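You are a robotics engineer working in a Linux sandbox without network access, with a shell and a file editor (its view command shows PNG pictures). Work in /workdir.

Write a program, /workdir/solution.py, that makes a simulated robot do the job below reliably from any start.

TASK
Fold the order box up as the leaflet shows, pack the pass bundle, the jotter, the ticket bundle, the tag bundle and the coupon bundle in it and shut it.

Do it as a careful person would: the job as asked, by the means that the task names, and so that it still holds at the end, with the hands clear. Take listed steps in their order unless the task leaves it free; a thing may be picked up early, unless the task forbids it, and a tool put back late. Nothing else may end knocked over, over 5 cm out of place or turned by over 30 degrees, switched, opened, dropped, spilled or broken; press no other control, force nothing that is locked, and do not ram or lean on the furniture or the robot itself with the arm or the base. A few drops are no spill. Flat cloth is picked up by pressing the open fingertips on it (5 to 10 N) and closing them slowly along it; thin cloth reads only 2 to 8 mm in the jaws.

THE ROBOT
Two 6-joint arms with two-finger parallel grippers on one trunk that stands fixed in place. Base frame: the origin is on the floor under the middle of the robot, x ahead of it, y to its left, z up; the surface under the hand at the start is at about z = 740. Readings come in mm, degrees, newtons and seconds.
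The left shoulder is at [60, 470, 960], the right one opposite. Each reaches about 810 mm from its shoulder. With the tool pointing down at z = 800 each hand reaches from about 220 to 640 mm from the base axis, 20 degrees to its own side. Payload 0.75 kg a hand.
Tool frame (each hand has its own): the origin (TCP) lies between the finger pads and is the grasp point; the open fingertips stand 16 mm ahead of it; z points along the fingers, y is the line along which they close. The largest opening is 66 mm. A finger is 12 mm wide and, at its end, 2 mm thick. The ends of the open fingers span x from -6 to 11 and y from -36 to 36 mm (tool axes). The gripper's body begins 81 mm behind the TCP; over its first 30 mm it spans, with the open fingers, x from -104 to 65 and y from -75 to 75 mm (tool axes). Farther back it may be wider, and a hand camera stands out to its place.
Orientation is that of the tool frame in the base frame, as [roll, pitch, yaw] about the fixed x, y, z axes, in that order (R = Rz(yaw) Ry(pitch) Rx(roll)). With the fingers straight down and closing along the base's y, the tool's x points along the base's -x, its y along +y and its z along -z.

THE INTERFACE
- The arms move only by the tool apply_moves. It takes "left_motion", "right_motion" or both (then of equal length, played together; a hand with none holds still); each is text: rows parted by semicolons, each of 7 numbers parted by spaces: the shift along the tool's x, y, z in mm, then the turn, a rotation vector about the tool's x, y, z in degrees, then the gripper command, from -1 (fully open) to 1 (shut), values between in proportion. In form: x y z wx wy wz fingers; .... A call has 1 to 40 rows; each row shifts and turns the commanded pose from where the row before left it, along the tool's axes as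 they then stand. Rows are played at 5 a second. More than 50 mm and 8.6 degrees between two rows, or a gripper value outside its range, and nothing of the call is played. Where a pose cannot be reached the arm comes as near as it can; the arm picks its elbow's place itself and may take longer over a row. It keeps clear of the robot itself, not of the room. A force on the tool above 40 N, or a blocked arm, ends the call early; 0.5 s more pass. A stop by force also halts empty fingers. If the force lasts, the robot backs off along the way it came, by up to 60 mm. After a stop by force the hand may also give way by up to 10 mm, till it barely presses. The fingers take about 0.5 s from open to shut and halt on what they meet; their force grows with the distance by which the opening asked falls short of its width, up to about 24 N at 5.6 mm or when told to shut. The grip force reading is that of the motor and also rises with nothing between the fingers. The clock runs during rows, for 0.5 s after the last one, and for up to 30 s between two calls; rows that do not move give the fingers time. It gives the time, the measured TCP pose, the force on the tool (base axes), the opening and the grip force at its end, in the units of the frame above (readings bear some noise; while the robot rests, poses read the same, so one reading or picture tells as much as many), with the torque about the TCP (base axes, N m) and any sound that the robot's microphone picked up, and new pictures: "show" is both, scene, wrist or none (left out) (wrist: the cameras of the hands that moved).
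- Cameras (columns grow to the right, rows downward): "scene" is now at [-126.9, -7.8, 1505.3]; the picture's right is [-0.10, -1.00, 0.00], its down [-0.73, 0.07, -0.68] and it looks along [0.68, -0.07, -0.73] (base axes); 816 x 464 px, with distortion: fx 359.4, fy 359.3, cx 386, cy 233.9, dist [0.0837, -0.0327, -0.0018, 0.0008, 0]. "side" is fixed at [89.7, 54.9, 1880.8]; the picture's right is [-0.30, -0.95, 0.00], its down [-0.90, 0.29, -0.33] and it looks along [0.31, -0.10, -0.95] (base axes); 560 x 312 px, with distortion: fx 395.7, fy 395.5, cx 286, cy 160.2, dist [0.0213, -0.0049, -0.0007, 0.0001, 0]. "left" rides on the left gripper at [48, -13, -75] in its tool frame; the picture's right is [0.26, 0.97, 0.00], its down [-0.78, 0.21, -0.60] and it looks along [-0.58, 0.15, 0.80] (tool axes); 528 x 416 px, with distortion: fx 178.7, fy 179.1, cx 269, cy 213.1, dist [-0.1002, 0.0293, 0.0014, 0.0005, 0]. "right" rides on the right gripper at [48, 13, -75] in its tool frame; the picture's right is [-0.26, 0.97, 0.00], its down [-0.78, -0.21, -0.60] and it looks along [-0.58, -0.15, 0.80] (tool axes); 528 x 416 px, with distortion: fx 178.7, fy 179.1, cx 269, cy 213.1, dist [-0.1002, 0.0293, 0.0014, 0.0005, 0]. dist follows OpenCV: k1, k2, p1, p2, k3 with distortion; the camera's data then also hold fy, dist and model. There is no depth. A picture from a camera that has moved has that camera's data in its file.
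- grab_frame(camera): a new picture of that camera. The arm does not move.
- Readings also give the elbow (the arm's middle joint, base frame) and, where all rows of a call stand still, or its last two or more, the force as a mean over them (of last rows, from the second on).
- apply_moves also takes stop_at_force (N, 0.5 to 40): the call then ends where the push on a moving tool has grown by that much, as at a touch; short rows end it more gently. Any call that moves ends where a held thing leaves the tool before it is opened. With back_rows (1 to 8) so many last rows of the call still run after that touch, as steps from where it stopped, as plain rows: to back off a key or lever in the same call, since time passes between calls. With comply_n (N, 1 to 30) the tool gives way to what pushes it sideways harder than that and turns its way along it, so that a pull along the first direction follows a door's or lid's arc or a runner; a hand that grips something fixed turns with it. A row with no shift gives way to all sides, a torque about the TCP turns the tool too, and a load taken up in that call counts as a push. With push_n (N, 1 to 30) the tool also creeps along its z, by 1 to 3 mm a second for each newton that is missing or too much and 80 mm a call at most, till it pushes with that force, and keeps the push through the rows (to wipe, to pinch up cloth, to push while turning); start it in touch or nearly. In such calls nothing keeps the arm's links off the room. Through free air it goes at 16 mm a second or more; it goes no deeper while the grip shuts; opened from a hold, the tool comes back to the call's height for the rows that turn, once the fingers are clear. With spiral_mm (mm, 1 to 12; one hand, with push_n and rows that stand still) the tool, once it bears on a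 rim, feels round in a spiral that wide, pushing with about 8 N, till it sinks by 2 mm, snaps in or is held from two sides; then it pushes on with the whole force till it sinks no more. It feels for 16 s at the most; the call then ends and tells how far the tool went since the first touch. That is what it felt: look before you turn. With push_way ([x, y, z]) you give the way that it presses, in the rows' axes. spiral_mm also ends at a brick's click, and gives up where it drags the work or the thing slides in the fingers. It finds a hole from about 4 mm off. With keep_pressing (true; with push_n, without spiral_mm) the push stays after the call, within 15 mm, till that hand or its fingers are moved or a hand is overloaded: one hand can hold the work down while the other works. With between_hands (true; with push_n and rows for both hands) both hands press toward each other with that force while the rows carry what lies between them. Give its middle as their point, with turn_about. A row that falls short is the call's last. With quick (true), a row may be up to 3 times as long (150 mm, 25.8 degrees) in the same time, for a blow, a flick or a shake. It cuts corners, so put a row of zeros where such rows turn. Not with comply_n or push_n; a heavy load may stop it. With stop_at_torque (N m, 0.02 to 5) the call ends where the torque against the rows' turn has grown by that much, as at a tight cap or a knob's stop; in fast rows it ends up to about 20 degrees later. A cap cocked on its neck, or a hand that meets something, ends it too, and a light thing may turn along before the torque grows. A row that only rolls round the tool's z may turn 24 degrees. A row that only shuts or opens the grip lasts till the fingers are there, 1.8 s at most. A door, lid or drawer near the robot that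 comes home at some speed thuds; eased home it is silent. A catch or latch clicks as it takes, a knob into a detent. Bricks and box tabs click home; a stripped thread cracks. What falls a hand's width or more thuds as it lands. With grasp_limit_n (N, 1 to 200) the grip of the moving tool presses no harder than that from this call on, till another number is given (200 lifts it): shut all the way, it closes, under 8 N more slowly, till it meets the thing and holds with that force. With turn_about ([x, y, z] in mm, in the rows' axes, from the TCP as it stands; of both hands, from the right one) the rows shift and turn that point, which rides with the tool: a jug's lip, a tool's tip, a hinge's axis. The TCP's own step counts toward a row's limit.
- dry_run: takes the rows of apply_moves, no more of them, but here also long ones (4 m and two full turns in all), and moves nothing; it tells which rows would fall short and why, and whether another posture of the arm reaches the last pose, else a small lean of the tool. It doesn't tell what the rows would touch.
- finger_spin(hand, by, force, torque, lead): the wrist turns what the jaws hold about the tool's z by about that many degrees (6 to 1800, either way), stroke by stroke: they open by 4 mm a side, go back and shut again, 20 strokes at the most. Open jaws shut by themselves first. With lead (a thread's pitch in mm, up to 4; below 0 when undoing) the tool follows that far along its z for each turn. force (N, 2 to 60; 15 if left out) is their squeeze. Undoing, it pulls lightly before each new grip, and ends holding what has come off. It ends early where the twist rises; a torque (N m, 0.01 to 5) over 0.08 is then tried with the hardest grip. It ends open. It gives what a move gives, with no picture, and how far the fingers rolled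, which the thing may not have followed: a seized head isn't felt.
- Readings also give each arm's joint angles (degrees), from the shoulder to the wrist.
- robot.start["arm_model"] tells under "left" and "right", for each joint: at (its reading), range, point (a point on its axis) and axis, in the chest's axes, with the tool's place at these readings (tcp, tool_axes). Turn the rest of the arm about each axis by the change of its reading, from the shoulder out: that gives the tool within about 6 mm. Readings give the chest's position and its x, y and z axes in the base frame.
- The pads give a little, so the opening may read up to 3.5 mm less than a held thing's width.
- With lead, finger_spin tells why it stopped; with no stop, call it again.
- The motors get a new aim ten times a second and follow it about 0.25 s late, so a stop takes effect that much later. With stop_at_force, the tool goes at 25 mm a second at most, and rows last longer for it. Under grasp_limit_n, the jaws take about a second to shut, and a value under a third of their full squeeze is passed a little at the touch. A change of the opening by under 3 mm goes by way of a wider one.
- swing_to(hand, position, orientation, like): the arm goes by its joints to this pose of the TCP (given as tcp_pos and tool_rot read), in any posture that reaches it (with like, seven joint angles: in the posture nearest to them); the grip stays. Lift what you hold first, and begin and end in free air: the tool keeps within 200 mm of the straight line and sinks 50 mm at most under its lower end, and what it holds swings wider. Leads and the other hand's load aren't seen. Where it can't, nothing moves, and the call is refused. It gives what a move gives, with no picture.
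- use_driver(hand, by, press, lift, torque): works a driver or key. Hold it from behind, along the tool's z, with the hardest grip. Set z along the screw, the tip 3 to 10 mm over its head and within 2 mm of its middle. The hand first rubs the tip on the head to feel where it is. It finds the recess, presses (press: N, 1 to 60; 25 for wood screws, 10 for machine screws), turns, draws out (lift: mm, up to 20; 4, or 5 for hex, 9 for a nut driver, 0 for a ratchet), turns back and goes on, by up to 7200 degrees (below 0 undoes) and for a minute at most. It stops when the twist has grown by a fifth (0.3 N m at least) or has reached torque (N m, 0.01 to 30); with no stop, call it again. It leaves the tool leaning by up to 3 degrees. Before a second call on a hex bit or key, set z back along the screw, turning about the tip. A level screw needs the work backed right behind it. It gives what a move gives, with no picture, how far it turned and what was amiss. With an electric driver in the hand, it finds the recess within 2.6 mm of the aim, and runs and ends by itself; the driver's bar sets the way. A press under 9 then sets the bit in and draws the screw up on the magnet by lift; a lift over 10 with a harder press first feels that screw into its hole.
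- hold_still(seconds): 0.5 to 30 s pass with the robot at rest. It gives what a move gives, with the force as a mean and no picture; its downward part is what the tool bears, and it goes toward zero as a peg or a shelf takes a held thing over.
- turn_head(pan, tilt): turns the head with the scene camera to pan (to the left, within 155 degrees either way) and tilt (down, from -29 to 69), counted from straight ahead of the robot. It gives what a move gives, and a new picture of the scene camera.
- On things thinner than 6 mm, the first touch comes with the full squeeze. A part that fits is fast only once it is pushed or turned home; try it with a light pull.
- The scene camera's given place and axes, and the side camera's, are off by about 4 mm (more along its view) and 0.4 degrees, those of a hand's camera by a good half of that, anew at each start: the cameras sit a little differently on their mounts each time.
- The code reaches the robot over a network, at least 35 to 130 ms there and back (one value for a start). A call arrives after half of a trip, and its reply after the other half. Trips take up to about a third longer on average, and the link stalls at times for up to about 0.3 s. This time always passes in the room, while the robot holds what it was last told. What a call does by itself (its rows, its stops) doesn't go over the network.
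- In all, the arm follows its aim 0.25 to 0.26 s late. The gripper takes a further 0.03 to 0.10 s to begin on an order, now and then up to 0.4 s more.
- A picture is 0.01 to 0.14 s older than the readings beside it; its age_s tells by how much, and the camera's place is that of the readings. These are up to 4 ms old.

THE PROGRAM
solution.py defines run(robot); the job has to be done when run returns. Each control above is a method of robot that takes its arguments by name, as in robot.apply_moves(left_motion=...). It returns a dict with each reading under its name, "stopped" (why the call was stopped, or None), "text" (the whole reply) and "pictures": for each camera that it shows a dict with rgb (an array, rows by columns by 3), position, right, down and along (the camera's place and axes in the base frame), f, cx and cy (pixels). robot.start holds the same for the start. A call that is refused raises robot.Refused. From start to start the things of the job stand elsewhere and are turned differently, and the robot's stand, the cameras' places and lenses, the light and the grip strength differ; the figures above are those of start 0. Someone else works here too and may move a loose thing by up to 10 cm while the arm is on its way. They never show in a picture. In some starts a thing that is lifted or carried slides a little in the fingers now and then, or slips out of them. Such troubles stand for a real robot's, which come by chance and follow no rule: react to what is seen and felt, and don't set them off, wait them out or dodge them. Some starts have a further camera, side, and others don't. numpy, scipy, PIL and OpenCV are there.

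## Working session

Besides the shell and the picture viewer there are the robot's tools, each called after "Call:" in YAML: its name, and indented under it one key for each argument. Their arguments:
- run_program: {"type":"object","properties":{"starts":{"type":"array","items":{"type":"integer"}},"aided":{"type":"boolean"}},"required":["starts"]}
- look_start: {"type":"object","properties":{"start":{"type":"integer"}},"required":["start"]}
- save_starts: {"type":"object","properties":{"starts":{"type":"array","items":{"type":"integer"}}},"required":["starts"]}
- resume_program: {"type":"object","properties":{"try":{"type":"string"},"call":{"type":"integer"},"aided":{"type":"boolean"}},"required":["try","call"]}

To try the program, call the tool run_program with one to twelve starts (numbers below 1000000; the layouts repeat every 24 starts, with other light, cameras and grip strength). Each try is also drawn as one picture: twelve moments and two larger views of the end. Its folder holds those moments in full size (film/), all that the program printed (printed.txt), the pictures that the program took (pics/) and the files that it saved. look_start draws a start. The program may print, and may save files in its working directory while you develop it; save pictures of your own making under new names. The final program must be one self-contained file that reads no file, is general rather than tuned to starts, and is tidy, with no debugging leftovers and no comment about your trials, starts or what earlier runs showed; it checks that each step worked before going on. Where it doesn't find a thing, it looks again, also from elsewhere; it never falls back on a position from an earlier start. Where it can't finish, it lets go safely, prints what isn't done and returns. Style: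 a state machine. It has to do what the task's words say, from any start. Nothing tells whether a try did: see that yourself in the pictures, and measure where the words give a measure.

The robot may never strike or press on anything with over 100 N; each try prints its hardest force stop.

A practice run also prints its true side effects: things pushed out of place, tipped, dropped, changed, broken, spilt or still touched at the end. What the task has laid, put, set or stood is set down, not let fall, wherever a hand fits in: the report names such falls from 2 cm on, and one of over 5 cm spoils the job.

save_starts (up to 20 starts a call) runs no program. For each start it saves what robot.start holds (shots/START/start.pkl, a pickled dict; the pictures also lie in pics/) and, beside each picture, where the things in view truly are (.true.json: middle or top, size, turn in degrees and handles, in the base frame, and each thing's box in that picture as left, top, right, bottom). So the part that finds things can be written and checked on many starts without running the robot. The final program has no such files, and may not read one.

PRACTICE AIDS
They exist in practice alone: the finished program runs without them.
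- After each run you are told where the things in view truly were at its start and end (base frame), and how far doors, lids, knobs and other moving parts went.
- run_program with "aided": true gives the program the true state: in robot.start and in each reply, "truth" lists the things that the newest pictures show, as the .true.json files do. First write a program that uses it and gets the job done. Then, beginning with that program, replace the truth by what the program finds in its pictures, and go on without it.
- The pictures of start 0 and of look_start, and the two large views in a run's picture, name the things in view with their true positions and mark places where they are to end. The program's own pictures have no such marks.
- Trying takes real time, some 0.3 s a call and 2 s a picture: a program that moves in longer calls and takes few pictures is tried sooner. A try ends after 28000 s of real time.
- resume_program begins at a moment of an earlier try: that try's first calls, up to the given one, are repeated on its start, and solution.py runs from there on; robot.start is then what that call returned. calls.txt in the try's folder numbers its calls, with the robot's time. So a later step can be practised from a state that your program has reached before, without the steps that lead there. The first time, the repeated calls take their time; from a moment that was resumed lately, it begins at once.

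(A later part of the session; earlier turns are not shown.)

```bash
cd /workdir; cat src/a_geom.py src/b_box.py src/d_arm.py
```

```text
import re
from collections import Counter, namedtuple
from itertools import product

import cv2
import numpy as np
from scipy.fft import irfft2, next_fast_len, rfft2
from scipy.ndimage import map_coordinates
from scipy.spatial.distance import cdist
from scipy.spatial.transform import Rotation

# ---------------------------------------------------------------- geometry
# Lengths are in mm, angles in degrees, forces in newtons.

HANDS = ("left", "right")
TABLE = 740.0
RAD = np.pi / 180


def vec(*values):
    return np.array(values, float)


def unit(v):
    return v / (np.linalg.norm(v, axis=-1, keepdims=True) + 1e-12)


def turn(rotvec):
    """Rotation matrix of a rotation vector."""
    return cv2.Rodrigues(np.asarray(rotvec, float) * RAD)[0]


def rotvec(matrix):
    return Rotation.from_matrix(matrix).as_rotvec() / RAD


def rx(angle):
    return turn([angle, 0, 0])


def ry(angle):
    return turn([0, angle, 0])


def rz(angle):
    return turn([0, 0, angle])


def wrap(angle, period=360):
    return (angle + period / 2) % period - period / 2


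UP = vec(0, 0, 1)
DOWN = ry(180)

# -------------------------------------------------------------- kinematics

SHOULDER = {"left": vec(60, 470, 960), "right": vec(60, -470, 960)}
UPPER_ARM, FOREARM, HAND, ELBOW_OFFSET = 305.94, 300.0, 199.7, 11.31
FINGER_TIP = 16.0
WIDEST = 66.0


def chain(hand, q):
    """TCP, tool axes, and a point on each joint's axis with its direction."""
    shoulder = SHOULDER[hand]
    waist = rz(q[0])
    elbow = shoulder + waist @ ry(q[1] + ELBOW_OFFSET)[:, 2] * UPPER_ARM
    fore = waist @ ry(q[1] + q[2])
    wrist = elbow + fore[:, 2] * FOREARM
    rolled = fore @ rz(q[3])
    tool = rolled @ ry(q[4]) @ rz(q[5])
    points = np.array([shoulder, shoulder, elbow, wrist, wrist, wrist])
    axes = np.array([UP, waist[:, 1], waist[:, 1], fore[:, 2], rolled[:, 1], tool[:, 2]])
    return wrist + tool[:, 2] * HAND, tool, points, axes


def joint_angles(hand, position, axes):
    """Inverse kinematics with the elbow up and the wrist not flipped."""
    d = position - axes[:, 2] * HAND - SHOULDER[hand]
    span = min(np.linalg.norm(d), UPPER_ARM + FOREARM - 0.2)
    waist = np.arctan2(d[1], d[0]) / RAD
    lean = np.arctan2(np.hypot(d[0], d[1]), d[2])
    lean -= np.arccos((UPPER_ARM**2 + span**2 - FOREARM**2) / (2 * UPPER_ARM * span))
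    bend = np.pi - np.arccos((UPPER_ARM**2 + FOREARM**2 - span**2) / (2 * UPPER_ARM * FOREARM))
    m = (rz(waist) @ ry((lean + bend) / RAD)).T @ axes
    wrist = vec(np.arctan2(m[1, 2], m[0, 2]), np.arccos(np.clip(m[2, 2], -1, 1)),
                np.arctan2(m[2, 1], -m[2, 0])) / RAD
    return np.r_[waist, lean / RAD - ELBOW_OFFSET, bend / RAD + ELBOW_OFFSET, wrist]


def reach_margin(hand, position, axes):
    """How far (roughly in degrees) a pose lies inside the arm's limits."""
    q = joint_angles(hand, position, axes)
    span = np.linalg.norm(position - axes[:, 2] * HAND - SHOULDER[hand])
    return min((604 - span) / 3, 70 - q[1], q[1] + 104, 178 - q[2], 126 - q[4], q[4] - 5,
               175 - abs(q[3]), 175 - abs(q[5]))


def read_pose(reply, hand):
    axes = Rotation.from_euler("xyz", reply[hand + "_tool_rot"], degrees=True).as_matrix()
    return np.array(reply[hand + "_tcp_pos"], float), axes


# ------------------------------------------------------------ the box model
# Box frame: the origin lies on the table under the middle of the base,
# X points to the far side wall, Y to the front wall, Z up.

CARD = 3.0
SIDE_X, WALL_Y, EAR_Y, WALL_HEIGHT = 96.5, 91.5, 88.0, 51.0
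TOP_Y, INNER_Y, INNER_END = 142.5, 149.2, 198.4
LID_Y, WING_X, WING_END, FLAP_Y, FLAP_END = -142.6, 91.8, 135.2, -315.7, -359.0
NEAR, FAR = -1, 1
FRONT, BACK = 1, -1


class Panel:
    """A convex piece of the blank, hinged to its parent."""

    def __init__(self, parent, hinge, outward, outline):
        self.parent = parent
        self.hinge = vec(*hinge, 0)
        self.axis = np.cross(vec(*outward, 0), UP)
        self.corners = np.array(outline, float)
        self.sides = np.roll(self.corners, -1, 0) - self.corners
        normals = unit(self.sides[:, ::-1] * [1, -1])
        self.normals = normals * np.sign(normals[0] @ (self.corners[0] - self.corners.mean(0)))
        self.limits = (self.normals * self.corners).sum(1)
        spans = [np.linspace(a, b, 2 + int((b - a) / 15)) for a, b in zip(self.corners.min(0), self.corners.max(0))]
        grid = np.stack(np.meshgrid(*spans, [0]), -1).reshape(-1, 3)
        self.grid = grid[self.contains(grid, 4)]

    def contains(self, points, margin=0.0):
        return (points[..., :2] @ self.normals.T < self.limits + margin).all(-1)


def make_panels():
    def both(*half):
        return list(half) + [(-x, y) for x, y in half[::-1]]

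    panels = {
        "base": Panel(None, (0, 0), (0, 1), both((SIDE_X, -WALL_Y), (SIDE_X, WALL_Y))),
        "front": Panel("base", (0, WALL_Y), (0, 1), both((97.5, WALL_Y), (97.5, TOP_Y))),
        "top": Panel("front", (0, TOP_Y), (0, 1), both((93.5, TOP_Y), (93.5, INNER_Y))),
        "inner": Panel("top", (0, INNER_Y), (0, 1), both((93.6, INNER_Y), (91.1, INNER_END))),
        "back": Panel("base", (0, -WALL_Y), (0, -1), both((97.5, -WALL_Y), (97.5, LID_Y))),
        "lid": Panel("back", (0, LID_Y), (0, -1), both((WING_X, LID_Y), (WING_X, FLAP_Y))),
        "flap": Panel("lid", (0, FLAP_Y), (0, -1), both((87.2, FLAP_Y), (76.2, FLAP_END))),
    }
    side = [(SIDE_X, -EAR_Y), (147.6, -EAR_Y), (147.6, EAR_Y), (SIDE_X, EAR_Y)]
    ear = [(99.6, EAR_Y), (145.7, EAR_Y), (145.7, 128.5), (135, 147.6), (99.6, 147.6)]
    wing = [(WING_X, -145), (113.8, -161.2), (127.3, -179.7), (WING_END, -197),
            (WING_END, -293.4), (WING_X, -309.7)]
    for s in (NEAR, FAR):
        panels["side", s] = Panel("base", (s * SIDE_X, 0), (s, 0), [(s * x, y) for x, y in side])
        panels["wing", s] = Panel("lid", (s * WING_X, 0), (s, 0), [(s * x, y) for x, y in wing])
        for e in (FRONT, BACK):
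            panels["ear", s, e] = Panel(("side", s), (0, e * EAR_Y), (0, e),
                                        [(s * x, e * y) for x, y in ear])
    return panels


PANELS = make_panels()
NAMES = list(PANELS)


def panel_frames(place, angles):
    """For each panel the axes and origin that carry its flat drawing into the room."""
    frames = {"base": (rz(place[2]), vec(place[0], place[1], TABLE + CARD / 2))}
    for name, angle in zip(NAMES[1:], angles):
        panel = PANELS[name]
        axes, origin = frames[panel.parent]
        folded = axes @ turn(panel.axis * angle)
        frames[name] = folded, origin + (axes - folded) @ panel.hinge
    return frames


def make_rim():
    """Points along all panels' edges: panel number, place and outward normal."""
    rim = []
    for number, panel in enumerate(PANELS.values()):
        for corner, side, normal in zip(panel.corners, panel.sides, panel.normals):
            length = np.linalg.norm(side)
            for along in np.linspace(3, length - 3, int(length / 6) if length > 12 else 0):
                rim.append([number, *(corner + side * along / length), 0, *normal, 0])
    rim = np.array(rim)
    return rim[:, 0].astype(int), rim[:, 1:4], rim[:, 4:]


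RIM_PANEL, RIM_POINT, RIM_NORMAL = make_rim()


def card_depth(frames, eye, rays):
    """Distance along each ray to the nearest panel (inf where it meets none)."""
    depth = np.full(len(rays), np.inf)
    for name, (axes, origin) in frames.items():
        start, way = (eye - origin) @ axes, rays @ axes
        for face in (-CARD / 2, CARD / 2):
            distance = (face - start[2]) / (way[:, 2] + 1e-9)
            hit = (distance > 0) & PANELS[name].contains(start + distance[:, None] * way)
            depth = np.where(hit, np.minimum(depth, distance), depth)
    return depth


# ------------------------------------------------------------------ moving

STIFFNESS = vec(1.0, 5.0, 3.5, 1.4, 1.8, 1.0)        # N m per degree
SAG = vec(0, 0.14, 0.14, 0.45, 0.45, 0)              # degrees per N m of weight
FRICTION = vec(0.14, 0.22, 0.12, 0.13, 0.13, 0.1)    # degrees of lag
LOAD_FRICTION = vec(0.08, 0.08, 0.08, 0.08, 0.08, 0)  # further degrees per N m


class Trouble(Exception):
    """A step did not work out."""


class Stopped(Trouble):
    """The robot cut a move short."""


class Pose:
    """A true tool pose, with the opening and the force that the fingertips are to exert."""

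    def __init__(self, position, axes, gap, force=(0, 0, 0)):
        self.position = np.array(position, float)
        self.axes = axes
        self.gap = gap
        self.force = np.array(force, float)

    def but(self, shift=(0, 0, 0), gap=None, force=None):
        return Pose(self.position + shift, self.axes, self.gap if gap is None else gap,
                    self.force if force is None else force)

    def toward(self, other, t):
        axes = self.axes @ turn(rotvec(self.axes.T @ other.axes) * t)
        mix = lambda a, b: a + (b - a) * t
        return Pose(mix(self.position, other.position), axes, mix(self.gap, other.gap),
                    mix(self.force, other.force))

    def tip(self, finger=0):
        return self.position + self.axes @ tip_offset(self.gap, finger)


def tip_offset(gap, finger):
    """The end of a finger's pad (finger: -1, 1, or 0 for the middle) in the tool frame."""
    return vec(3, finger * gap / 2, FINGER_TIP)


def at_tip(point, axes, gap, finger=0, force=(0, 0, 0)):
    return Pose(point - axes @ tip_offset(gap, finger), axes, gap, force)


def weight_torques(hand, q):
    position, tool, points, axes = chain(hand, q)
    masses = [(1, 0.8, points[1] * 0.35 + points[2] * 0.65), (2, 0.32, points[2] * 0.65 + points[3] * 0.35),
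              (3, 0.41, points[2] * 0.17 + points[3] * 0.83), (4, 0.115, points[3] + tool[:, 2] * 45),
              (5, 0.6, position + tool @ vec(-8, 0, -100))]
    torques = np.zeros(6)
    for link, mass, centre in masses:
        torques[:link + 1] += (np.cross(centre - points, -0.00981 * mass * UP) * axes).sum(1)[:link + 1]
    return torques


class Arm:
    """Turns wanted true poses into rows, making up for sag, friction and give."""

    def __init__(self, hand, estimate):
        self.hand = hand
        self.estimate = estimate
        self.goal = self.command = self.strain = None
        self.drag = np.zeros(6)
        self.trim = np.zeros(3)     # what is added to the wanted place because the tool fell short
        self.adrift = True          # whether the robot's commanded pose is known only roughly

    def aim(self, pose):
        """The pose to command so that the tool comes to the wanted one."""
        q = self.estimate.reading(self.hand, pose.position + self.trim, pose.axes)
        position, tool, points, axes = chain(self.hand, q)
        levers = position + tool[:, 2] * FINGER_TIP - points
        push = (np.cross(levers, pose.force) * axes).sum(1) / 1000
        weight = weight_torques(self.hand, q)
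        strain = q + push / STIFFNESS
        if self.strain is not None:
            self.drag = np.clip(self.drag + (strain - self.strain) / 0.15, -1, 1)
        self.strain = strain
        lag = self.drag * (FRICTION + LOAD_FRICTION * abs(push - weight))
        return chain(self.hand, strain - SAG * weight + lag)[:2]

    def restart(self, pose):
        """Take the arm to be at rest in this pose."""
        self.strain, self.drag, self.trim, self.adrift = None, np.zeros(6), np.zeros(3), True
        self.command, self.goal = self.aim(pose), pose

    def row(self, pose):
        """A row toward the pose, and whether it gets there."""
        target, start = Pose(*self.aim(pose), 0), Pose(*self.command, 0)
        count = 1 + int(max(np.linalg.norm(target.position - start.position) / 49,
                            np.linalg.norm(rotvec(start.axes.T @ target.axes)) / 8.4))
        step = start.toward(target, 1 / count)
        self.command, self.goal = (step.position, step.axes), pose
        return np.r_[(step.position - start.position) @ start.axes, rotvec(start.axes.T @ step.axes),
                     np.clip(1 - 2 * pose.gap / WIDEST, -1, 1)], count == 1

    def route(self, poses, speed, spin):
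        """The poses with steps filled in between them."""
        route, before = [], self.goal
        for pose in poses:
            count = 1 + int(max(np.linalg.norm(pose.position - before.position) / speed,
                                np.linalg.norm(rotvec(before.axes.T @ pose.axes)) / spin,
                                np.linalg.norm(pose.force - before.force) / 6) - 1e-6)
            route += [before.toward(pose, k / count) for k in range(1, count + 1)]
            before = pose
        return route


class Rig:
    """The robot with its two arms, its cameras and what they have shown."""

    def __init__(self, robot):
        self.robot = robot
        self.reply = robot.start
        self.estimate = Estimate()
        self.arms = {hand: Arm(hand, self.estimate) for hand in HANDS}
        self.bundles = {}       # where each bundle was last seen
        self.packed = []
        self.carried = None     # the hand that holds a bundle, and the pose where it took it
        self.outcomes = [{}]    # the crease angles that the last step may have left
        self.focus = 0          # the y, in the box's frame, of the part that is being worked on
        self.clicks = self.pinches = 0
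        self.peaks = {}         # how far each crease has been bent

    def note(self, reply):
        self.reply = reply
        self.clicks += sum(line.count("click") for line in reply["text"].splitlines() if line.startswith("heard"))
        return reply

    def now(self, hand):
        """The tool's true pose, from the newest reading."""
        joints = joint_angles(hand, *read_pose(self.reply, hand))
        return Pose(*self.estimate.arm(hand, joints)[:2], self.reply[hand + "_finger_gap"])

    def goal(self, hand):
        return self.arms[hand].goal

    def shortfall(self, hand):
        return self.goal(hand).position - self.now(hand).position

    def trim(self, hand, share=(1, 1, 0)):
        """Make up, from now on, for what the hand has come to rest off its goal."""
        self.arms[hand].trim += np.clip(self.shortfall(hand) * share, -8, 8)

    def swing(self, hand, pose):
        """Go to a pose in free air by the joints, which also tells where the command stands."""
        arm = self.arms[hand]
        arm.restart(pose.but(gap=self.reply[hand + "_finger_gap"]))
        position, axes = arm.command
        like = np.insert(joint_angles(hand, position, axes), 2, 0)
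        if hand == "left":
            like *= (-1, 1, 1, 1, -1, 1, -1)
        orientation = Rotation.from_matrix(axes).as_euler("xyz", degrees=True)
        self.note(self.robot.swing_to(hand=hand, position=position.tolist(),
                                      orientation=orientation.tolist(), like=like.tolist()))
        arm.adrift = False

    def move(self, ways, speed=30, spin=6, wait=0, carrying=False, **options):
        """Take each hand through its list of poses, then stay for so many rows."""
        routes = {hand: self.arms[hand].route(poses, speed, spin) for hand, poses in ways.items()}
        for hand, route in routes.items():
            if min(reach_margin(hand, *chain(hand, self.estimate.reading(hand, p.position, p.axes))[:2])
                   for p in route) < 0.5:
                raise Trouble("a pose is out of the %s hand's reach" % hand)
        done, length = 0, max(map(len, routes.values())) + wait
        while done < length:
            texts, reached = {hand: [] for hand in routes}, []
            while done < length and len(reached) < 40:
                rows = {hand: self.arms[hand].row(route[min(done, len(route) - 1)]) for hand, route in routes.items()}
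                for hand, (row, _) in rows.items():
                    texts[hand].append(" ".join("%.4f" % v for v in row))
                done += all(there for _, there in rows.values())
                reached.append(done)
            reply = self.note(self.robot.apply_moves(
                **{hand + "_motion": ";".join(rows) for hand, rows in texts.items()}, **options))
            stop = reply["stopped"] or ("out of reach" if "out of reach" in reply["text"] else "")
            if stop:
                for hand in HANDS:
                    self.arms[hand].restart(self.now(hand))
                if carrying or "left the tool" not in stop:
                    raise Stopped(stop)
                row = re.search(r"row (\d+)", stop)
                done = min(reached[int(row[1]) - 1] if row else done, length - 1)

    def view(self, camera):
        reply = self.robot.grab_frame(camera=camera)
        return View(camera, reply["pictures"][camera], self.reply)
```

```bash
cd /workdir; cat src/e_plan.py src/f_steps.py
```

```text
# ---------------------------------------------------------- choosing poses

SIDE_OF = {"left": 1, "right": -1}
OTHER = {"left": "right", "right": "left"}
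PLATE_X, PLATE_Z = 185.0, 846.0       # the robot's own deck, with the margin that it keeps
LEAFLET_X, LEAFLET_Y = 598.0, 320.0


def pointing(closing, lean=(0, 0, 0)):
    """Tool axes with y along the closing line, pointing down, then turned by the lean."""
    y = unit(np.array(closing, float))
    return turn(lean) @ np.array([np.cross(y, -UP), y, -UP]).T


def heading(hand, point):
    d = point - SHOULDER[hand]
    return np.arctan2(d[1], d[0]) / RAD


def leaning(direction, lean):
    """Tool axes with the fingers pointing down and, by the lean, along the direction."""
    return rz(direction) @ ry(-lean) @ DOWN


def resting_on(point, axes, gap, force):
    """The pose in which the lowest corner of the fingertips lies level with the point."""
    return at_tip(point + UP * 5 * abs(axes[2, 0]), axes, gap, 0, (0, 0, -force))


def looking(hand, target, distance, tilt, direction, roll=0):
    """A pose from which the hand's camera sees the target just beside the fingers."""
    axes = leaning(direction, tilt) @ rz(roll)
    sight = axes @ unit(vec(-0.2, 0.08 * SIDE_OF[hand], 1))
    eye = target - sight * distance
    return within_reach(hand, Pose(eye - axes @ vec(48, -13 * SIDE_OF[hand], -75), axes, WIDEST))


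def spheres_of(poses, fingers=True):
    """The gripper's spheres in the room for each of the poses."""
    every = []
    for pose in poses:
        local = np.vstack([hand_spheres(pose.gap), (45, 0, -90, 23)])
        local = local[local[:, 2] < (99 if fingers else -60)]
        every.append(np.c_[pose.position + local[:, :3] @ pose.axes.T, local[:, 3]])
    return np.vstack(every)


def gap_between(a, b):
    return (cdist(a[:, :3], b[:, :3]) - a[:, 3:] - b[:, 3]).min()


def card_spheres(frames):
    return np.vstack([np.c_[origin + PANELS[name].grid @ axes.T, np.full(len(PANELS[name].grid), 2)]
                      for name, (axes, origin) in frames.items()])


def ease(hand, poses, obstacles):
    """The least room (in mm, reach counted alike) that the gripper's body has along the poses."""
    body = spheres_of(poses, fingers=False)
    x, y, z, radius = body.T
    deck = np.hypot(np.maximum(x - PLATE_X, 0), np.maximum(z - PLATE_Z, 0)) - radius
    leaflet = np.maximum((LEAFLET_X + 0.55 * (z - TABLE) - x) * 0.87, abs(y) - LEAFLET_Y) - radius
    reach = min(reach_margin(hand, pose.position, pose.axes) for pose in poses)
    return min(deck.min(), leaflet.min(), (z - TABLE - radius).min(), gap_between(body, obstacles), 3 * reach - 9)


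def ranked(rig, hand, ways, enough=20):
    """(score, poses) for each way, given as (cost, poses); the best first."""
    obstacles = card_spheres(rig.estimate.frames())
    scored = [(min(ease(hand, poses, obstacles), enough) - cost, poses) for cost, poses in ways]
    return sorted(scored, key=lambda pair: -pair[0])


def choose(rig, ways):
    """One of its ways for each hand, such that they have most room, also from each other."""
    best = {hand: ranked(rig, hand, options)[:12] for hand, options in ways.items()}
    for hand, options in best.items():
        if options[0][0] < -12:
            raise Trouble("the %s hand has no room" % hand)
    if len(best) == 1:
        say("  choose", {h: round(o[0][0]) for h, o in best.items()})
        return {hand: options[0][1] for hand, options in best.items()}
    shapes = {hand: [spheres_of(poses) for _, poses in options] for hand, options in best.items()}
    pairs = [(left[0] + right[0] + 2 * min(gap_between(a, b), 25), left[1], right[1], left[0], right[0], gap_between(a, b))
             for left, a in zip(best["left"], shapes["left"]) for right, b in zip(best["right"], shapes["right"])]
    _, left, right, *rest = max(pairs, key=lambda pair: pair[0])
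    say("  choose", vec(*rest))
    return {"left": left, "right": right}


def within_reach(hand, pose):
    """The pose, drawn toward the shoulder if the arm would have to stretch for it."""
    wrist = pose.position - pose.axes[:, 2] * HAND - SHOULDER[hand]
    return pose.but(-unit(wrist * (1, 1, 0)) * max(np.linalg.norm(wrist) - 590, 0))


def transit(hand, start, end, step=400):
    """Poses along the straight line, with the tool turning as the joints would turn it."""
    a, b = (joint_angles(hand, pose.position, pose.axes) for pose in (start, end))
    count = 1 + int(max(abs(b - a).max() / 30, np.linalg.norm(end.position - start.position) / step))
    between = [Pose(start.position + (end.position - start.position) * t, chain(hand, a + (b - a) * t)[1], end.gap)
               for t in np.arange(1, count) / count]
    return [within_reach(hand, pose) for pose in between] + [end]


def travel(rig, targets, height=130):
    """Take the hands up, across and down to the targets, the fingertips at least so high on the way."""
    def above(hand, pose):
        return within_reach(hand, pose.but(UP * max(TABLE + height - pose.tip()[2], 0), force=(0, 0, 0)))
    ways = {}
    for hand, target in targets.items():
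        start = above(hand, rig.goal(hand))
        rig.arms[hand].trim[:] = 0
        if rig.arms[hand].adrift:
            rig.move({hand: [start]})
            rig.swing(hand, start)
        ways[hand] = [start, *transit(hand, start, above(hand, target)), target]
    rig.move(ways, speed=40, spin=8)
# ------------------------------------------------- watching and placing the box

CAMERAS = ("scene", *HANDS)
FITTING = 0.7               # the least share of the outline that matches where the estimate is right


class Moved(Trouble):
    """The box is not where it was."""


def rest_pose(hand):
    return Pose((330, SIDE_OF[hand] * 430, 1020), DOWN, WIDEST)


def rest(rig):
    travel(rig, {hand: rest_pose(hand) for hand in HANDS})


def box_axes(rig):
    return rz(rig.estimate.x[2])


def box_point(rig, x, y, z):
    return vec(*rig.estimate.x[:2], TABLE) + box_axes(rig) @ vec(x, y, z)


def best_fit(rig, views, guesses=({},), reaches=(12, 8, 5, 3, 3)):
    """Of the guesses (crease angles by name) the one that fits the views best: its match and its estimate."""
    trials = []
    for guess in guesses:
        trial = Estimate().take(rig.estimate)
        for name, angle in guess.items():
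            trial.suppose(name, angle, 8)
        trials.append((trial.fit(views, reaches) - 0.004 * len(trials), trial))
    say("  fit", vec(*[100 * match for match, _ in trials]), describe(max(trials, key=lambda pair: pair[0])[1]), true_state(rig))
    return max(trials, key=lambda pair: pair[0])


def search_box(rig, guesses=({},)):
    """Find the box anew from the head, with the hands out of the way."""
    rest(rig)
    view = rig.view("scene")
    rig.estimate.x[PLACE] = find_box(rig.estimate, view, rig.estimate.x[2] + np.arange(-180, 180, 4))
    rig.estimate.loosen(10, 3)
    match, trial = best_fit(rig, [view], guesses, (8, 5, 3, 3))
    if match < FITTING:
        raise Moved("the box is not to be seen as it should be")
    rig.estimate.take(trial)


def calibrate(rig):
    """Learn the errors of each arm from how the flat blank looks to its camera in several postures."""
    for hand in HANDS:
        fitted = 0
        for x, y, distance, tilt, swivel, roll in (
                (0, 90, 330, 10, 0, 0), (-40, 120, 230, 5, 0, 70), (40, 120, 230, 5, 0, -70),
                (0, 110, 230, 35, 30, 0), (-60, 60, 230, 30, -35, 0)):
            target = box_point(rig, x, y if hand == "left" else -y - 60, 0)
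            pose = looking(hand, target, distance, tilt, heading(hand, target) + swivel, roll)
            if reach_margin(hand, pose.position, pose.axes) < 4:
                continue
            travel(rig, {hand: pose})
            rig.move({hand: [pose]})
            match, trial = best_fit(rig, [rig.view(hand)], reaches=(24, 16, 10, 5, 3, 3)[fitted > 1:])
            if match < FITTING:
                raise Moved("the %s hand does not see the blank where it should be" % hand)
            rig.estimate.take(trial)
            fitted += 1
        travel(rig, {hand: rest_pose(hand)})


def stand_back(rig):
    """Take both hands out of the way, to where their cameras see the part of the box that is being worked on."""
    poses = {}
    for hand in HANDS:
        target = box_point(rig, 0, 70 * SIDE_OF[hand] + rig.focus, 0)
        poses[hand] = looking(hand, target, 290, 25, heading(hand, target) - 15 * SIDE_OF[hand])
    travel(rig, poses)


def inspect(rig):
    """See where the box is now, and which of the outcomes of the last step has come about."""
    rig.estimate.loosen(5, 2)
    for attempt in range(2):
        stand_back(rig)
        match, trial = best_fit(rig, [rig.view(camera) for camera in CAMERAS], rig.outcomes, (16, 10, 5, 3, 3))
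        if match > FITTING:
            rig.estimate.take(trial).settle()
            rig.outcomes = [{}]
            return
        if attempt == 0:
            search_box(rig, rig.outcomes)
    raise Moved("the box is not to be seen as it should be")


def confirm_box(rig):
    """Make sure that the box has stayed where it was while the hands were on their way."""
    trial = Estimate().take(rig.estimate)
    trial.loosen(5, 2)
    match = trial.fit([rig.view("scene")], (6, 3, 3))
    shift = abs(trial.x - rig.estimate.x)[PLACE]
    say("  confirm %.2f" % match, shift)
    if match < 0.55 or (shift > (5, 5, 2.5)).any():
        raise Moved("the box has been moved")


def hover(pose, height=15):
    return pose.but(UP * height, force=(0, 0, 0))


def take_places(rig, ways, heights={}):
    """Bring each hand down from above to the first pose of its way."""
    travel(rig, {hand: hover(poses[0], heights.get(hand, 15)) for hand, poses in ways.items()})
    confirm_box(rig)
    for hand in ways:
        rig.trim(hand)
    rig.move({hand: [hover(poses[0], 0), poses[0]] for hand, poses in ways.items()}, speed=5)


def let_go(rig, hand):
    rig.move({hand: [hover(rig.goal(hand), 0), hover(rig.goal(hand))]})


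def slide_places(start, end):
    count = 2 + int(max(np.linalg.norm((end - start)[:2]) / 10, abs(end - start)[2] / 2.5))
    return [start + (end - start) * t for t in np.linspace(0, 1, count)]


def slide_spots(rig):
    """For each hand the spots (cost, x, y) where the card lies flat and free."""
    if rig.packed:
        return {"left": [(0, 0, -125), (2, -50, -125)], "right": [(0, 0, -275), (2, -40, -275)]}
    front = [(0, 0, 120), (2, -50, 120), (2, 50, 120)] if rig.estimate.angle("front") < 5 else []
    return {"left": front + [(3, 0, 50), (4, -40, 40), (4, 40, 40)],
            "right": [(0, 0, -200), (2, -60, -200), (2, 60, -200), (4, 0, -130), (4, 0, -270)]}


def slide_box(rig, place, press=9):
    """Press a fingertip of each hand on the flat card and slide the box over the table to the place."""
    places = slide_places(rig.estimate.x[PLACE], place)
    options = {hand: [] for hand in HANDS}
    for hand, spots in slide_spots(rig).items():
        for (cost, x, y), lean in product(spots, (0, 10, 20, 30, 38)):
            points = [vec(*p[:2], TABLE) + rz(p[2]) @ vec(x, y, CARD) for p in places]
            drag = unit(points[-1] - points[0]) * press * 0.6
            poses = [resting_on(point, leaning(heading(hand, np.mean(points, 0)), lean), 0, press) for point in points]
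            options[hand].append((cost + abs(lean - 10) / 5, poses[:1] + [pose.but(force=pose.force + drag) for pose in poses]))
    ways = choose(rig, options)
    take_places(rig, ways)
    rig.move({hand: poses[1:] for hand, poses in ways.items()})
    for hand in HANDS:
        rig.trim(hand)
    rig.move({hand: poses[-1:] for hand, poses in ways.items()}, wait=1)
    rig.estimate.x[PLACE] = place
    rig.estimate.loosen(6, 2)
    for arm in rig.arms.values():
        arm.trim[:] = 0
    rig.move({hand: [poses[-1].but(force=(0, 0, -press)), hover(poses[-1], 0), hover(poses[-1])]
              for hand, poses in ways.items()})
```

```bash
cd /workdir; cat src/g_fold.py
```

```text
# ------------------------------------------------------------------ folding

FULL_GRIP = 200
CREASE = 0.004 / 176        # N m per degree for each mm of a crease
SET_FROM, SET_SHARE = 12, 0.55      # a crease keeps this share of what it is bent beyond that angle
HELD_SHARE = 0.64                   # and this share where it is held for a while
BASE_SPOTS = {hand: [(0, 0, 55 * s), (1, -20, 70 * s), (2, 0, 110 * s)] for hand, s in SIDE_OF.items()}
LID_SPOTS = [(0, 0, -160), (2, 0, -150), (4, 0, -125)]

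Fold = namedtuple("Fold", "hand along width length squeeze aim least spots")
FOLDS = {
    ("side", NEAR): Fold("right", -55, 51.1, 176, 12, 90, 86, BASE_SPOTS["left"]),
    ("side", FAR): Fold("left", 60, 51.1, 176, 12, 90, 86, BASE_SPOTS["right"]),
    "top": Fold("left", 0, 55.9, 176, 7.5, 76, 55, BASE_SPOTS["right"]),
    ("wing", NEAR): Fold("right", -250, 43.4, 165, 12, 95, 88, LID_SPOTS),
    ("wing", FAR): Fold("right", -250, 43.4, 165, 12, 95, 88, LID_SPOTS),
    "flap": Fold("right", 0, 43.3, 174, 12, 90, 80, LID_SPOTS),
}
EARS = [("ear", side, end) for end in (FRONT, BACK) for side in (NEAR, FAR)]
FRONT_SHUT = {"front": 90, "top": 90, "inner": 90}
FRONT_SPRUNG = [dict(zip(FRONT_SHUT, angles)) for angles in ((50, 70, 48), (50, 30, 72), (45, 75, 5), (25, 75, 5))]


def hinge_frame(rig, name, along):
    """A point on the crease, and the directions outward, along the crease and up off the parent."""
    panel = PANELS[name]
    axes, origin = rig.estimate.frames()[panel.parent]
    axis = axes @ panel.axis
    return origin + axes @ (panel.hinge + abs(panel.axis) * along), np.cross(axes[:, 2], axis), axis, axes[:, 2]


def raised(rig, name):
    """How far the panel's free end stands up from its parent."""
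    return rig.estimate.angle(name) + (rig.estimate.angle("inner") if name == "top" else 0)


def holds(rig, hand, spots, drag=(0, 0, 0), force=23):
    """Ways to press the open fingertips on the flat card at one of the spots (cost, x, y)."""
    ways = []
    for (cost, x, y), lean, swivel in product(spots, (10, 20, 30, 38), (0, -20, 20, -40, 40)):
        point = box_point(rig, x, y, CARD)
        pose = resting_on(point, leaning(heading(hand, point) + swivel, lean), 56, force)
        ways.append((cost + abs(lean - 20) / 5 + abs(swivel) / 15, [pose, pose.but(force=pose.force + drag)]))
    return ways


def pinches(rig, name):
    """Ways to stand one fingertip behind the crease, pinch the flat panel's edge with the other and tip it up."""
    fold = FOLDS[name]
    inset = 6.0 if fold.width > 50 else 8.0
    span = fold.width + inset
    hinge, out, axis, _ = hinge_frame(rig, name, fold.along)

    def way(flip, pitch):
        foot = hinge - out * inset + UP * (CARD / 2 + 5 * abs(np.sin(pitch * RAD)))

        def pose(tilt, gap, force=0, height=0):
            axes = turn(axis * tilt) @ pointing(out * flip, out * pitch)
            return at_tip(foot + UP * height, axes, min(gap, WIDEST), -flip, (0, 0, -force))
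        return [pose(-2.2, span + 5, 19), pose(-2.2, span - 7, 19).but(out * 3), pose(36, span - 7, 19).but(out * 1.5),
                pose(36, span + 7, 5), pose(36, span + 7, 0, 20)]

    return [(abs(pitch) / 3, way(flip, pitch)) for flip in (1, -1) for pitch in (0, 8, -8, 16, -16)]


def pinch_up(rig, name):
    """Bend a flat panel up far enough to get a fingertip under its edge."""
    hand = FOLDS[name].hand
    ways = choose(rig, {hand: pinches(rig, name)})
    take_places(rig, ways)
    say("  pinch", name, rig.shortfall(hand) @ box_axes(rig))
    rig.outcomes = [{name: 10}]
    rig.pinches += 1
    pinch, tip, *release = ways[hand][1:]
    rig.move({hand: [pinch.but(gap=pinch.gap - 8)]}, wait=2, grasp_limit_n=FOLDS[name].squeeze)
    say("  pinched", rig.shortfall(hand) @ box_axes(rig), rig.reply[hand + "_finger_gap"], rig.reply[hand + "_grip_force"])
    rig.move({hand: [tip.but(gap=tip.gap - 8)]})
    say("  tipped", rig.reply[hand + "_finger_gap"], rig.reply[hand + "_grip_force"])
    probe(rig, (hand,), "tipped")
    rig.move({hand: release}, grasp_limit_n=FULL_GRIP)


def sweeps(rig, name, peak, overlap=11):
    """Ways to carry a raised panel over with the pad of the outer finger."""
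    fold = FOLDS[name]
    hinge, out, axis, up = hinge_frame(rig, name, fold.along)
    start = raised(rig, name)

    def way(flip, pitch):
        axes = pointing(out * flip, out * pitch)
        poses = []
        for angle in np.linspace(start, peak, 2 + int((peak - start) / 9)):
            radial, inward = (turn(axis * angle) @ v for v in (out, up))
            strain = angle - max(start, SET_SHARE * (angle - SET_FROM))
            force = inward * 1000 * CREASE * fold.length * strain / (fold.width - overlap / 2)
            force -= radial * np.interp(angle, (50, 90), (4, 0))
            point = hinge - inward * CARD / 2
            point += radial * fold.width - up * overlap if angle < 90 else radial * (fold.width - overlap)
            point[2] = max(point[2], TABLE + 1.5 + 5 * abs(axes[2, 0]))
            poses.append(at_tip(point, axes, WIDEST, flip, force))
        return [poses[0].but(out * 6, force=(0, 0, 0))] + poses

    return [(abs(pitch) / 4, way(flip, pitch)) for flip in (1, -1) for pitch in (0, 10, -10, 20, -20, 30, -30)]


def fold_over(rig, name):
    """Fold a raised panel over beyond its angle and hold it there till the crease has set."""
    fold = FOLDS[name]
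    hand, holder = fold.hand, OTHER[fold.hand]
    start, peak = raised(rig, name), SET_FROM + fold.aim / HELD_SHARE
    if start > 0.8 * fold.aim:
        peak = min(rig.peaks.get(name, peak) + (fold.aim - start) / HELD_SHARE, 170)
    outward = hinge_frame(rig, name, 0)[1]
    ways = choose(rig, {hand: sweeps(rig, name, peak), holder: holds(rig, holder, fold.spots, 3 * outward)})
    poses = ways[hand]
    take_places(rig, ways)
    ears = {ear: -14 for ear in EARS if PANELS[ear].parent == name}
    rig.outcomes = [{name: angle, **ears} for angle in (fold.aim, fold.aim / 2, 5)]
    if name == "top":
        rig.outcomes.append({"top": 4, "inner": fold.aim})
    rig.peaks[name], rig.pinches = peak, 0
    rig.move({hand: poses[1:], holder: ways[holder][1:]}, speed=8)
    for wait in (3, 3, 25):
        say("  fold", name, round(peak), "short", rig.shortfall(hand) @ box_axes(rig))
        rig.trim(hand, 1)
        rig.move({hand: poses[-1:]}, wait=wait)
    say("  at peak", rig.shortfall(hand) @ box_axes(rig), rig.reply[hand + "_wrist_force"])
    probe(rig, (hand,), "peak")
    rig.arms[hand].trim[:] = 0
    back = int(len(poses) * max(fold.aim - 25 - start, 0) / (peak - start))
    rig.move({hand: [pose.but(force=(0, 0, 0)) for pose in poses[back:][::-1]], holder: ways[holder][:1]}, speed=10)
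    let_go(rig, holder)


def ear_turns(rig, name, peak=148, radius=36):
    """Ways to take an ear between the fingers from above and turn it about its crease."""
    _, side, end = name
    box = box_axes(rig)
    start = rig.estimate.angle(name)
    hinge = box_point(rig, side * (SIDE_X + 1), end * EAR_Y, 22)

    def way(flip, pitch, lean):
        def pose(angle, gap):
            turned = box @ rz(side * end * angle)
            axes = ry(-lean) @ turned @ pointing((flip, 0, 0), (pitch, 0, 0))
            return at_tip(hinge + turned @ vec(0, end * radius, 0), axes, gap)
        return [pose(start, 36), *[pose(angle, 0) for angle in np.linspace(start, peak, 12)],
                pose(110, 0), pose(84, 0), pose(84, 24)]

    return [(abs(pitch) / 3 + lean, way(flip, pitch, lean))
            for flip in (1, -1) for pitch in (0, 10, -10) for lean in (0, 3, 6)]


def turn_ear(rig, name):
    hand = "left" if name[2] == FRONT else "right"
    holder = OTHER[hand]
    ways = choose(rig, {hand: ear_turns(rig, name), holder: holds(rig, holder, BASE_SPOTS[holder])})
    poses = ways[hand]
    take_places(rig, ways, {hand: 45})
    side = PANELS[name].parent
    rig.outcomes = [{name: angle, side: rig.estimate.angle(side)} for angle in (83, 40, -10)]
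    rig.move({hand: poses[1:2]}, wait=2)
    say("  ear", name, rig.reply[hand + "_finger_gap"])
    if rig.reply[hand + "_finger_gap"] < 0.8:
        raise Trouble("the fingers missed an ear")
    rig.move({hand: poses[2:-3]}, spin=7, wait=25)
    rig.move({hand: poses[-3:-1]}, spin=7)
    rig.move({hand: [poses[-1], hover(poses[-1], 45)]}, speed=15)
    let_go(rig, holder)


def front_lifts(rig, x=55, peak=58, depth=22):
    """Ways to take the upright inner wall between the fingers and lift the front wall by it."""
    box, (axes, origin) = box_axes(rig), rig.estimate.frames()["inner"]
    hinge = box_point(rig, x, WALL_Y, CARD / 2)
    foot = (origin + axes @ vec(x, INNER_Y - 4, 0) - hinge) @ box
    front = rig.estimate.angle("front")
    bend = rig.estimate.angle("top") + rig.estimate.angle("inner")

    def way(flip, pitch, last):
        def pose(angle, gap):
            slope = np.interp(angle, (front, peak), (front + bend, last))
            point = rx(angle - front) @ foot + rx(slope) @ vec(0, INNER_END - INNER_Y + 4 - depth, 0)
            return at_tip(hinge + box @ point, box @ rx(slope - 90) @ pointing((0, flip, 0), (0, pitch, 0)), gap)
        return [pose(front, 40), *[pose(angle, 0) for angle in np.linspace(front, peak, 7)],
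                pose(peak / 2, 0), pose(peak / 2, 36)]

    return [(abs(pitch) / 3 + (120 - last) / 3, way(flip, pitch, last))
            for flip in (1, -1) for pitch in (0, 10, 20) for last in (120, 110, 100)]


def lift_front(rig):
    """Bend the front wall up far enough to get a fingertip under it."""
    ways = choose(rig, {"left": front_lifts(rig), "right": holds(rig, "right", [(0, -25, -10), (4, -25, -25)])})
    poses = ways["left"]
    take_places(rig, ways, {"left": 35})
    creases = {name: rig.estimate.angle(name) for name in ("top", "inner")}
    rig.outcomes = [{"front": angle, **creases} for angle in (27, 5)]
    rig.move({"left": poses[1:2]}, wait=2)
    if rig.reply["left_finger_gap"] < 0.8:
        raise Trouble("the fingers missed the inner wall")
    rig.move({"left": poses[2:-2]}, speed=8, wait=15)
    probe(rig, ("right",), "lifted")
    rig.move({"left": poses[-2:-1]}, speed=8)
    rig.move({"left": [poses[-1], poses[-1], hover(poses[-1], 40)]}, speed=15)
    let_go(rig, "right")


def front_rolls(rig, x=30):
    """Ways to push the front wall upright, turn the inner wall down, squeeze both together and let go."""
    box = box_axes(rig)

    def way(flip, pitch):
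        def pose(y, z, tilt, gap, push=0, down=0):
            axes = box @ rx(-tilt) @ pointing((0, flip, 0), (0, pitch, 0))
            return at_tip(box_point(rig, x, y, z), axes, gap, -flip, box @ vec(0, -push, -down))
        return [pose(165, 54, 50, 52), pose(140, 56, 50, 52, 1), pose(120, 63, 50, 52, 2), pose(103, 69, 50, 52, 3),
                pose(82, 75, 50, 52, 4), pose(59, 78, 50, 52, 5), pose(54, 66, 37, 49, 4), pose(51, 53, 24, 46, 3, 3),
                pose(53, 37, 12, 41, 3, 7), pose(61, 23, 3, 32, 2, 10), pose(71, 20, 0, 22, 2, 8), pose(88, 20, 0, 0, 1, 3),
                pose(84, 20, 0, 8.5, 1, 3), pose(84, 10, 0, 8.5, 1, 6), pose(74, 10, 0, 30)]

    return [(abs(pitch - 15) / 3, way(flip, pitch)) for flip in (1, -1) for pitch in (0, 10, 20)]


def top_presses(rig, x=-70):
    """Ways to stand the shut fingertips on top of the front wall."""
    point = box_point(rig, x, WALL_Y - 5, WALL_HEIGHT + CARD + 1)
    return [(abs(lean - 20) / 4 + abs(swivel) / 10,
             [resting_on(point, box_axes(rig) @ ry(-pitch) @ leaning(90, lean) @ rz(swivel), 0, 8)])
            for lean in (10, 20, 30) for pitch in (0, 10, 20) for swivel in (0, 20, -20)]


def lock_front(rig):
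    """Raise the front wall over the ears, turn the inner wall down behind them and press its tabs home."""
    ways = choose(rig, {"left": front_rolls(rig), "right": holds(rig, "right", [(0, 10, -45), (2, 0, -55)])})
    start, *roll, near, squeeze, ease_off, draw, release = ways["left"]
    press = choose(rig, {"left": [(0, [draw, hover(release, 60)])], "right": top_presses(rig)})["right"][0]
    take_places(rig, ways)
    rig.clicks = 0
    caught = {name: 90 for name in (("side", NEAR), ("side", FAR), *EARS[:2])}
    rig.outcomes = [{**FRONT_SHUT, **caught}, *FRONT_SPRUNG]
    rig.move({"left": roll[:5]}, speed=7)
    probe(rig, ("right", "scene"), "risen")
    rig.move({"left": roll[5:]}, speed=5)
    probe(rig, ("right", "scene"), "rolled")
    rig.move({"left": [near, squeeze]}, speed=3, wait=3)
    probe(rig, ("right",), "squeezed")
    rig.move({"left": [ease_off]}, wait=2)
    let_go(rig, "right")
    press = press.but(-rig.shortfall("left") * (1, 1, 0))
    travel(rig, {"right": hover(press)}, 100)
    rig.trim("right")
    rig.move({"right": [hover(press, 0), press]}, speed=4)
    probe(rig, ("right", "left"), "touched")
    for force in (15, 22, 29):
        rig.move({"left": [draw], "right": [press.but(force=(0, 0, -force))]}, speed=3, wait=2)
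        say("  seat", force, rig.clicks)
        probe(rig, ("right",), "seat")
    rig.move({"left": [release], "right": [press]}, wait=2)
    rig.move({"left": [hover(release, 60)], "right": [hover(press, 0), hover(press, 30)]}, speed=10)
```

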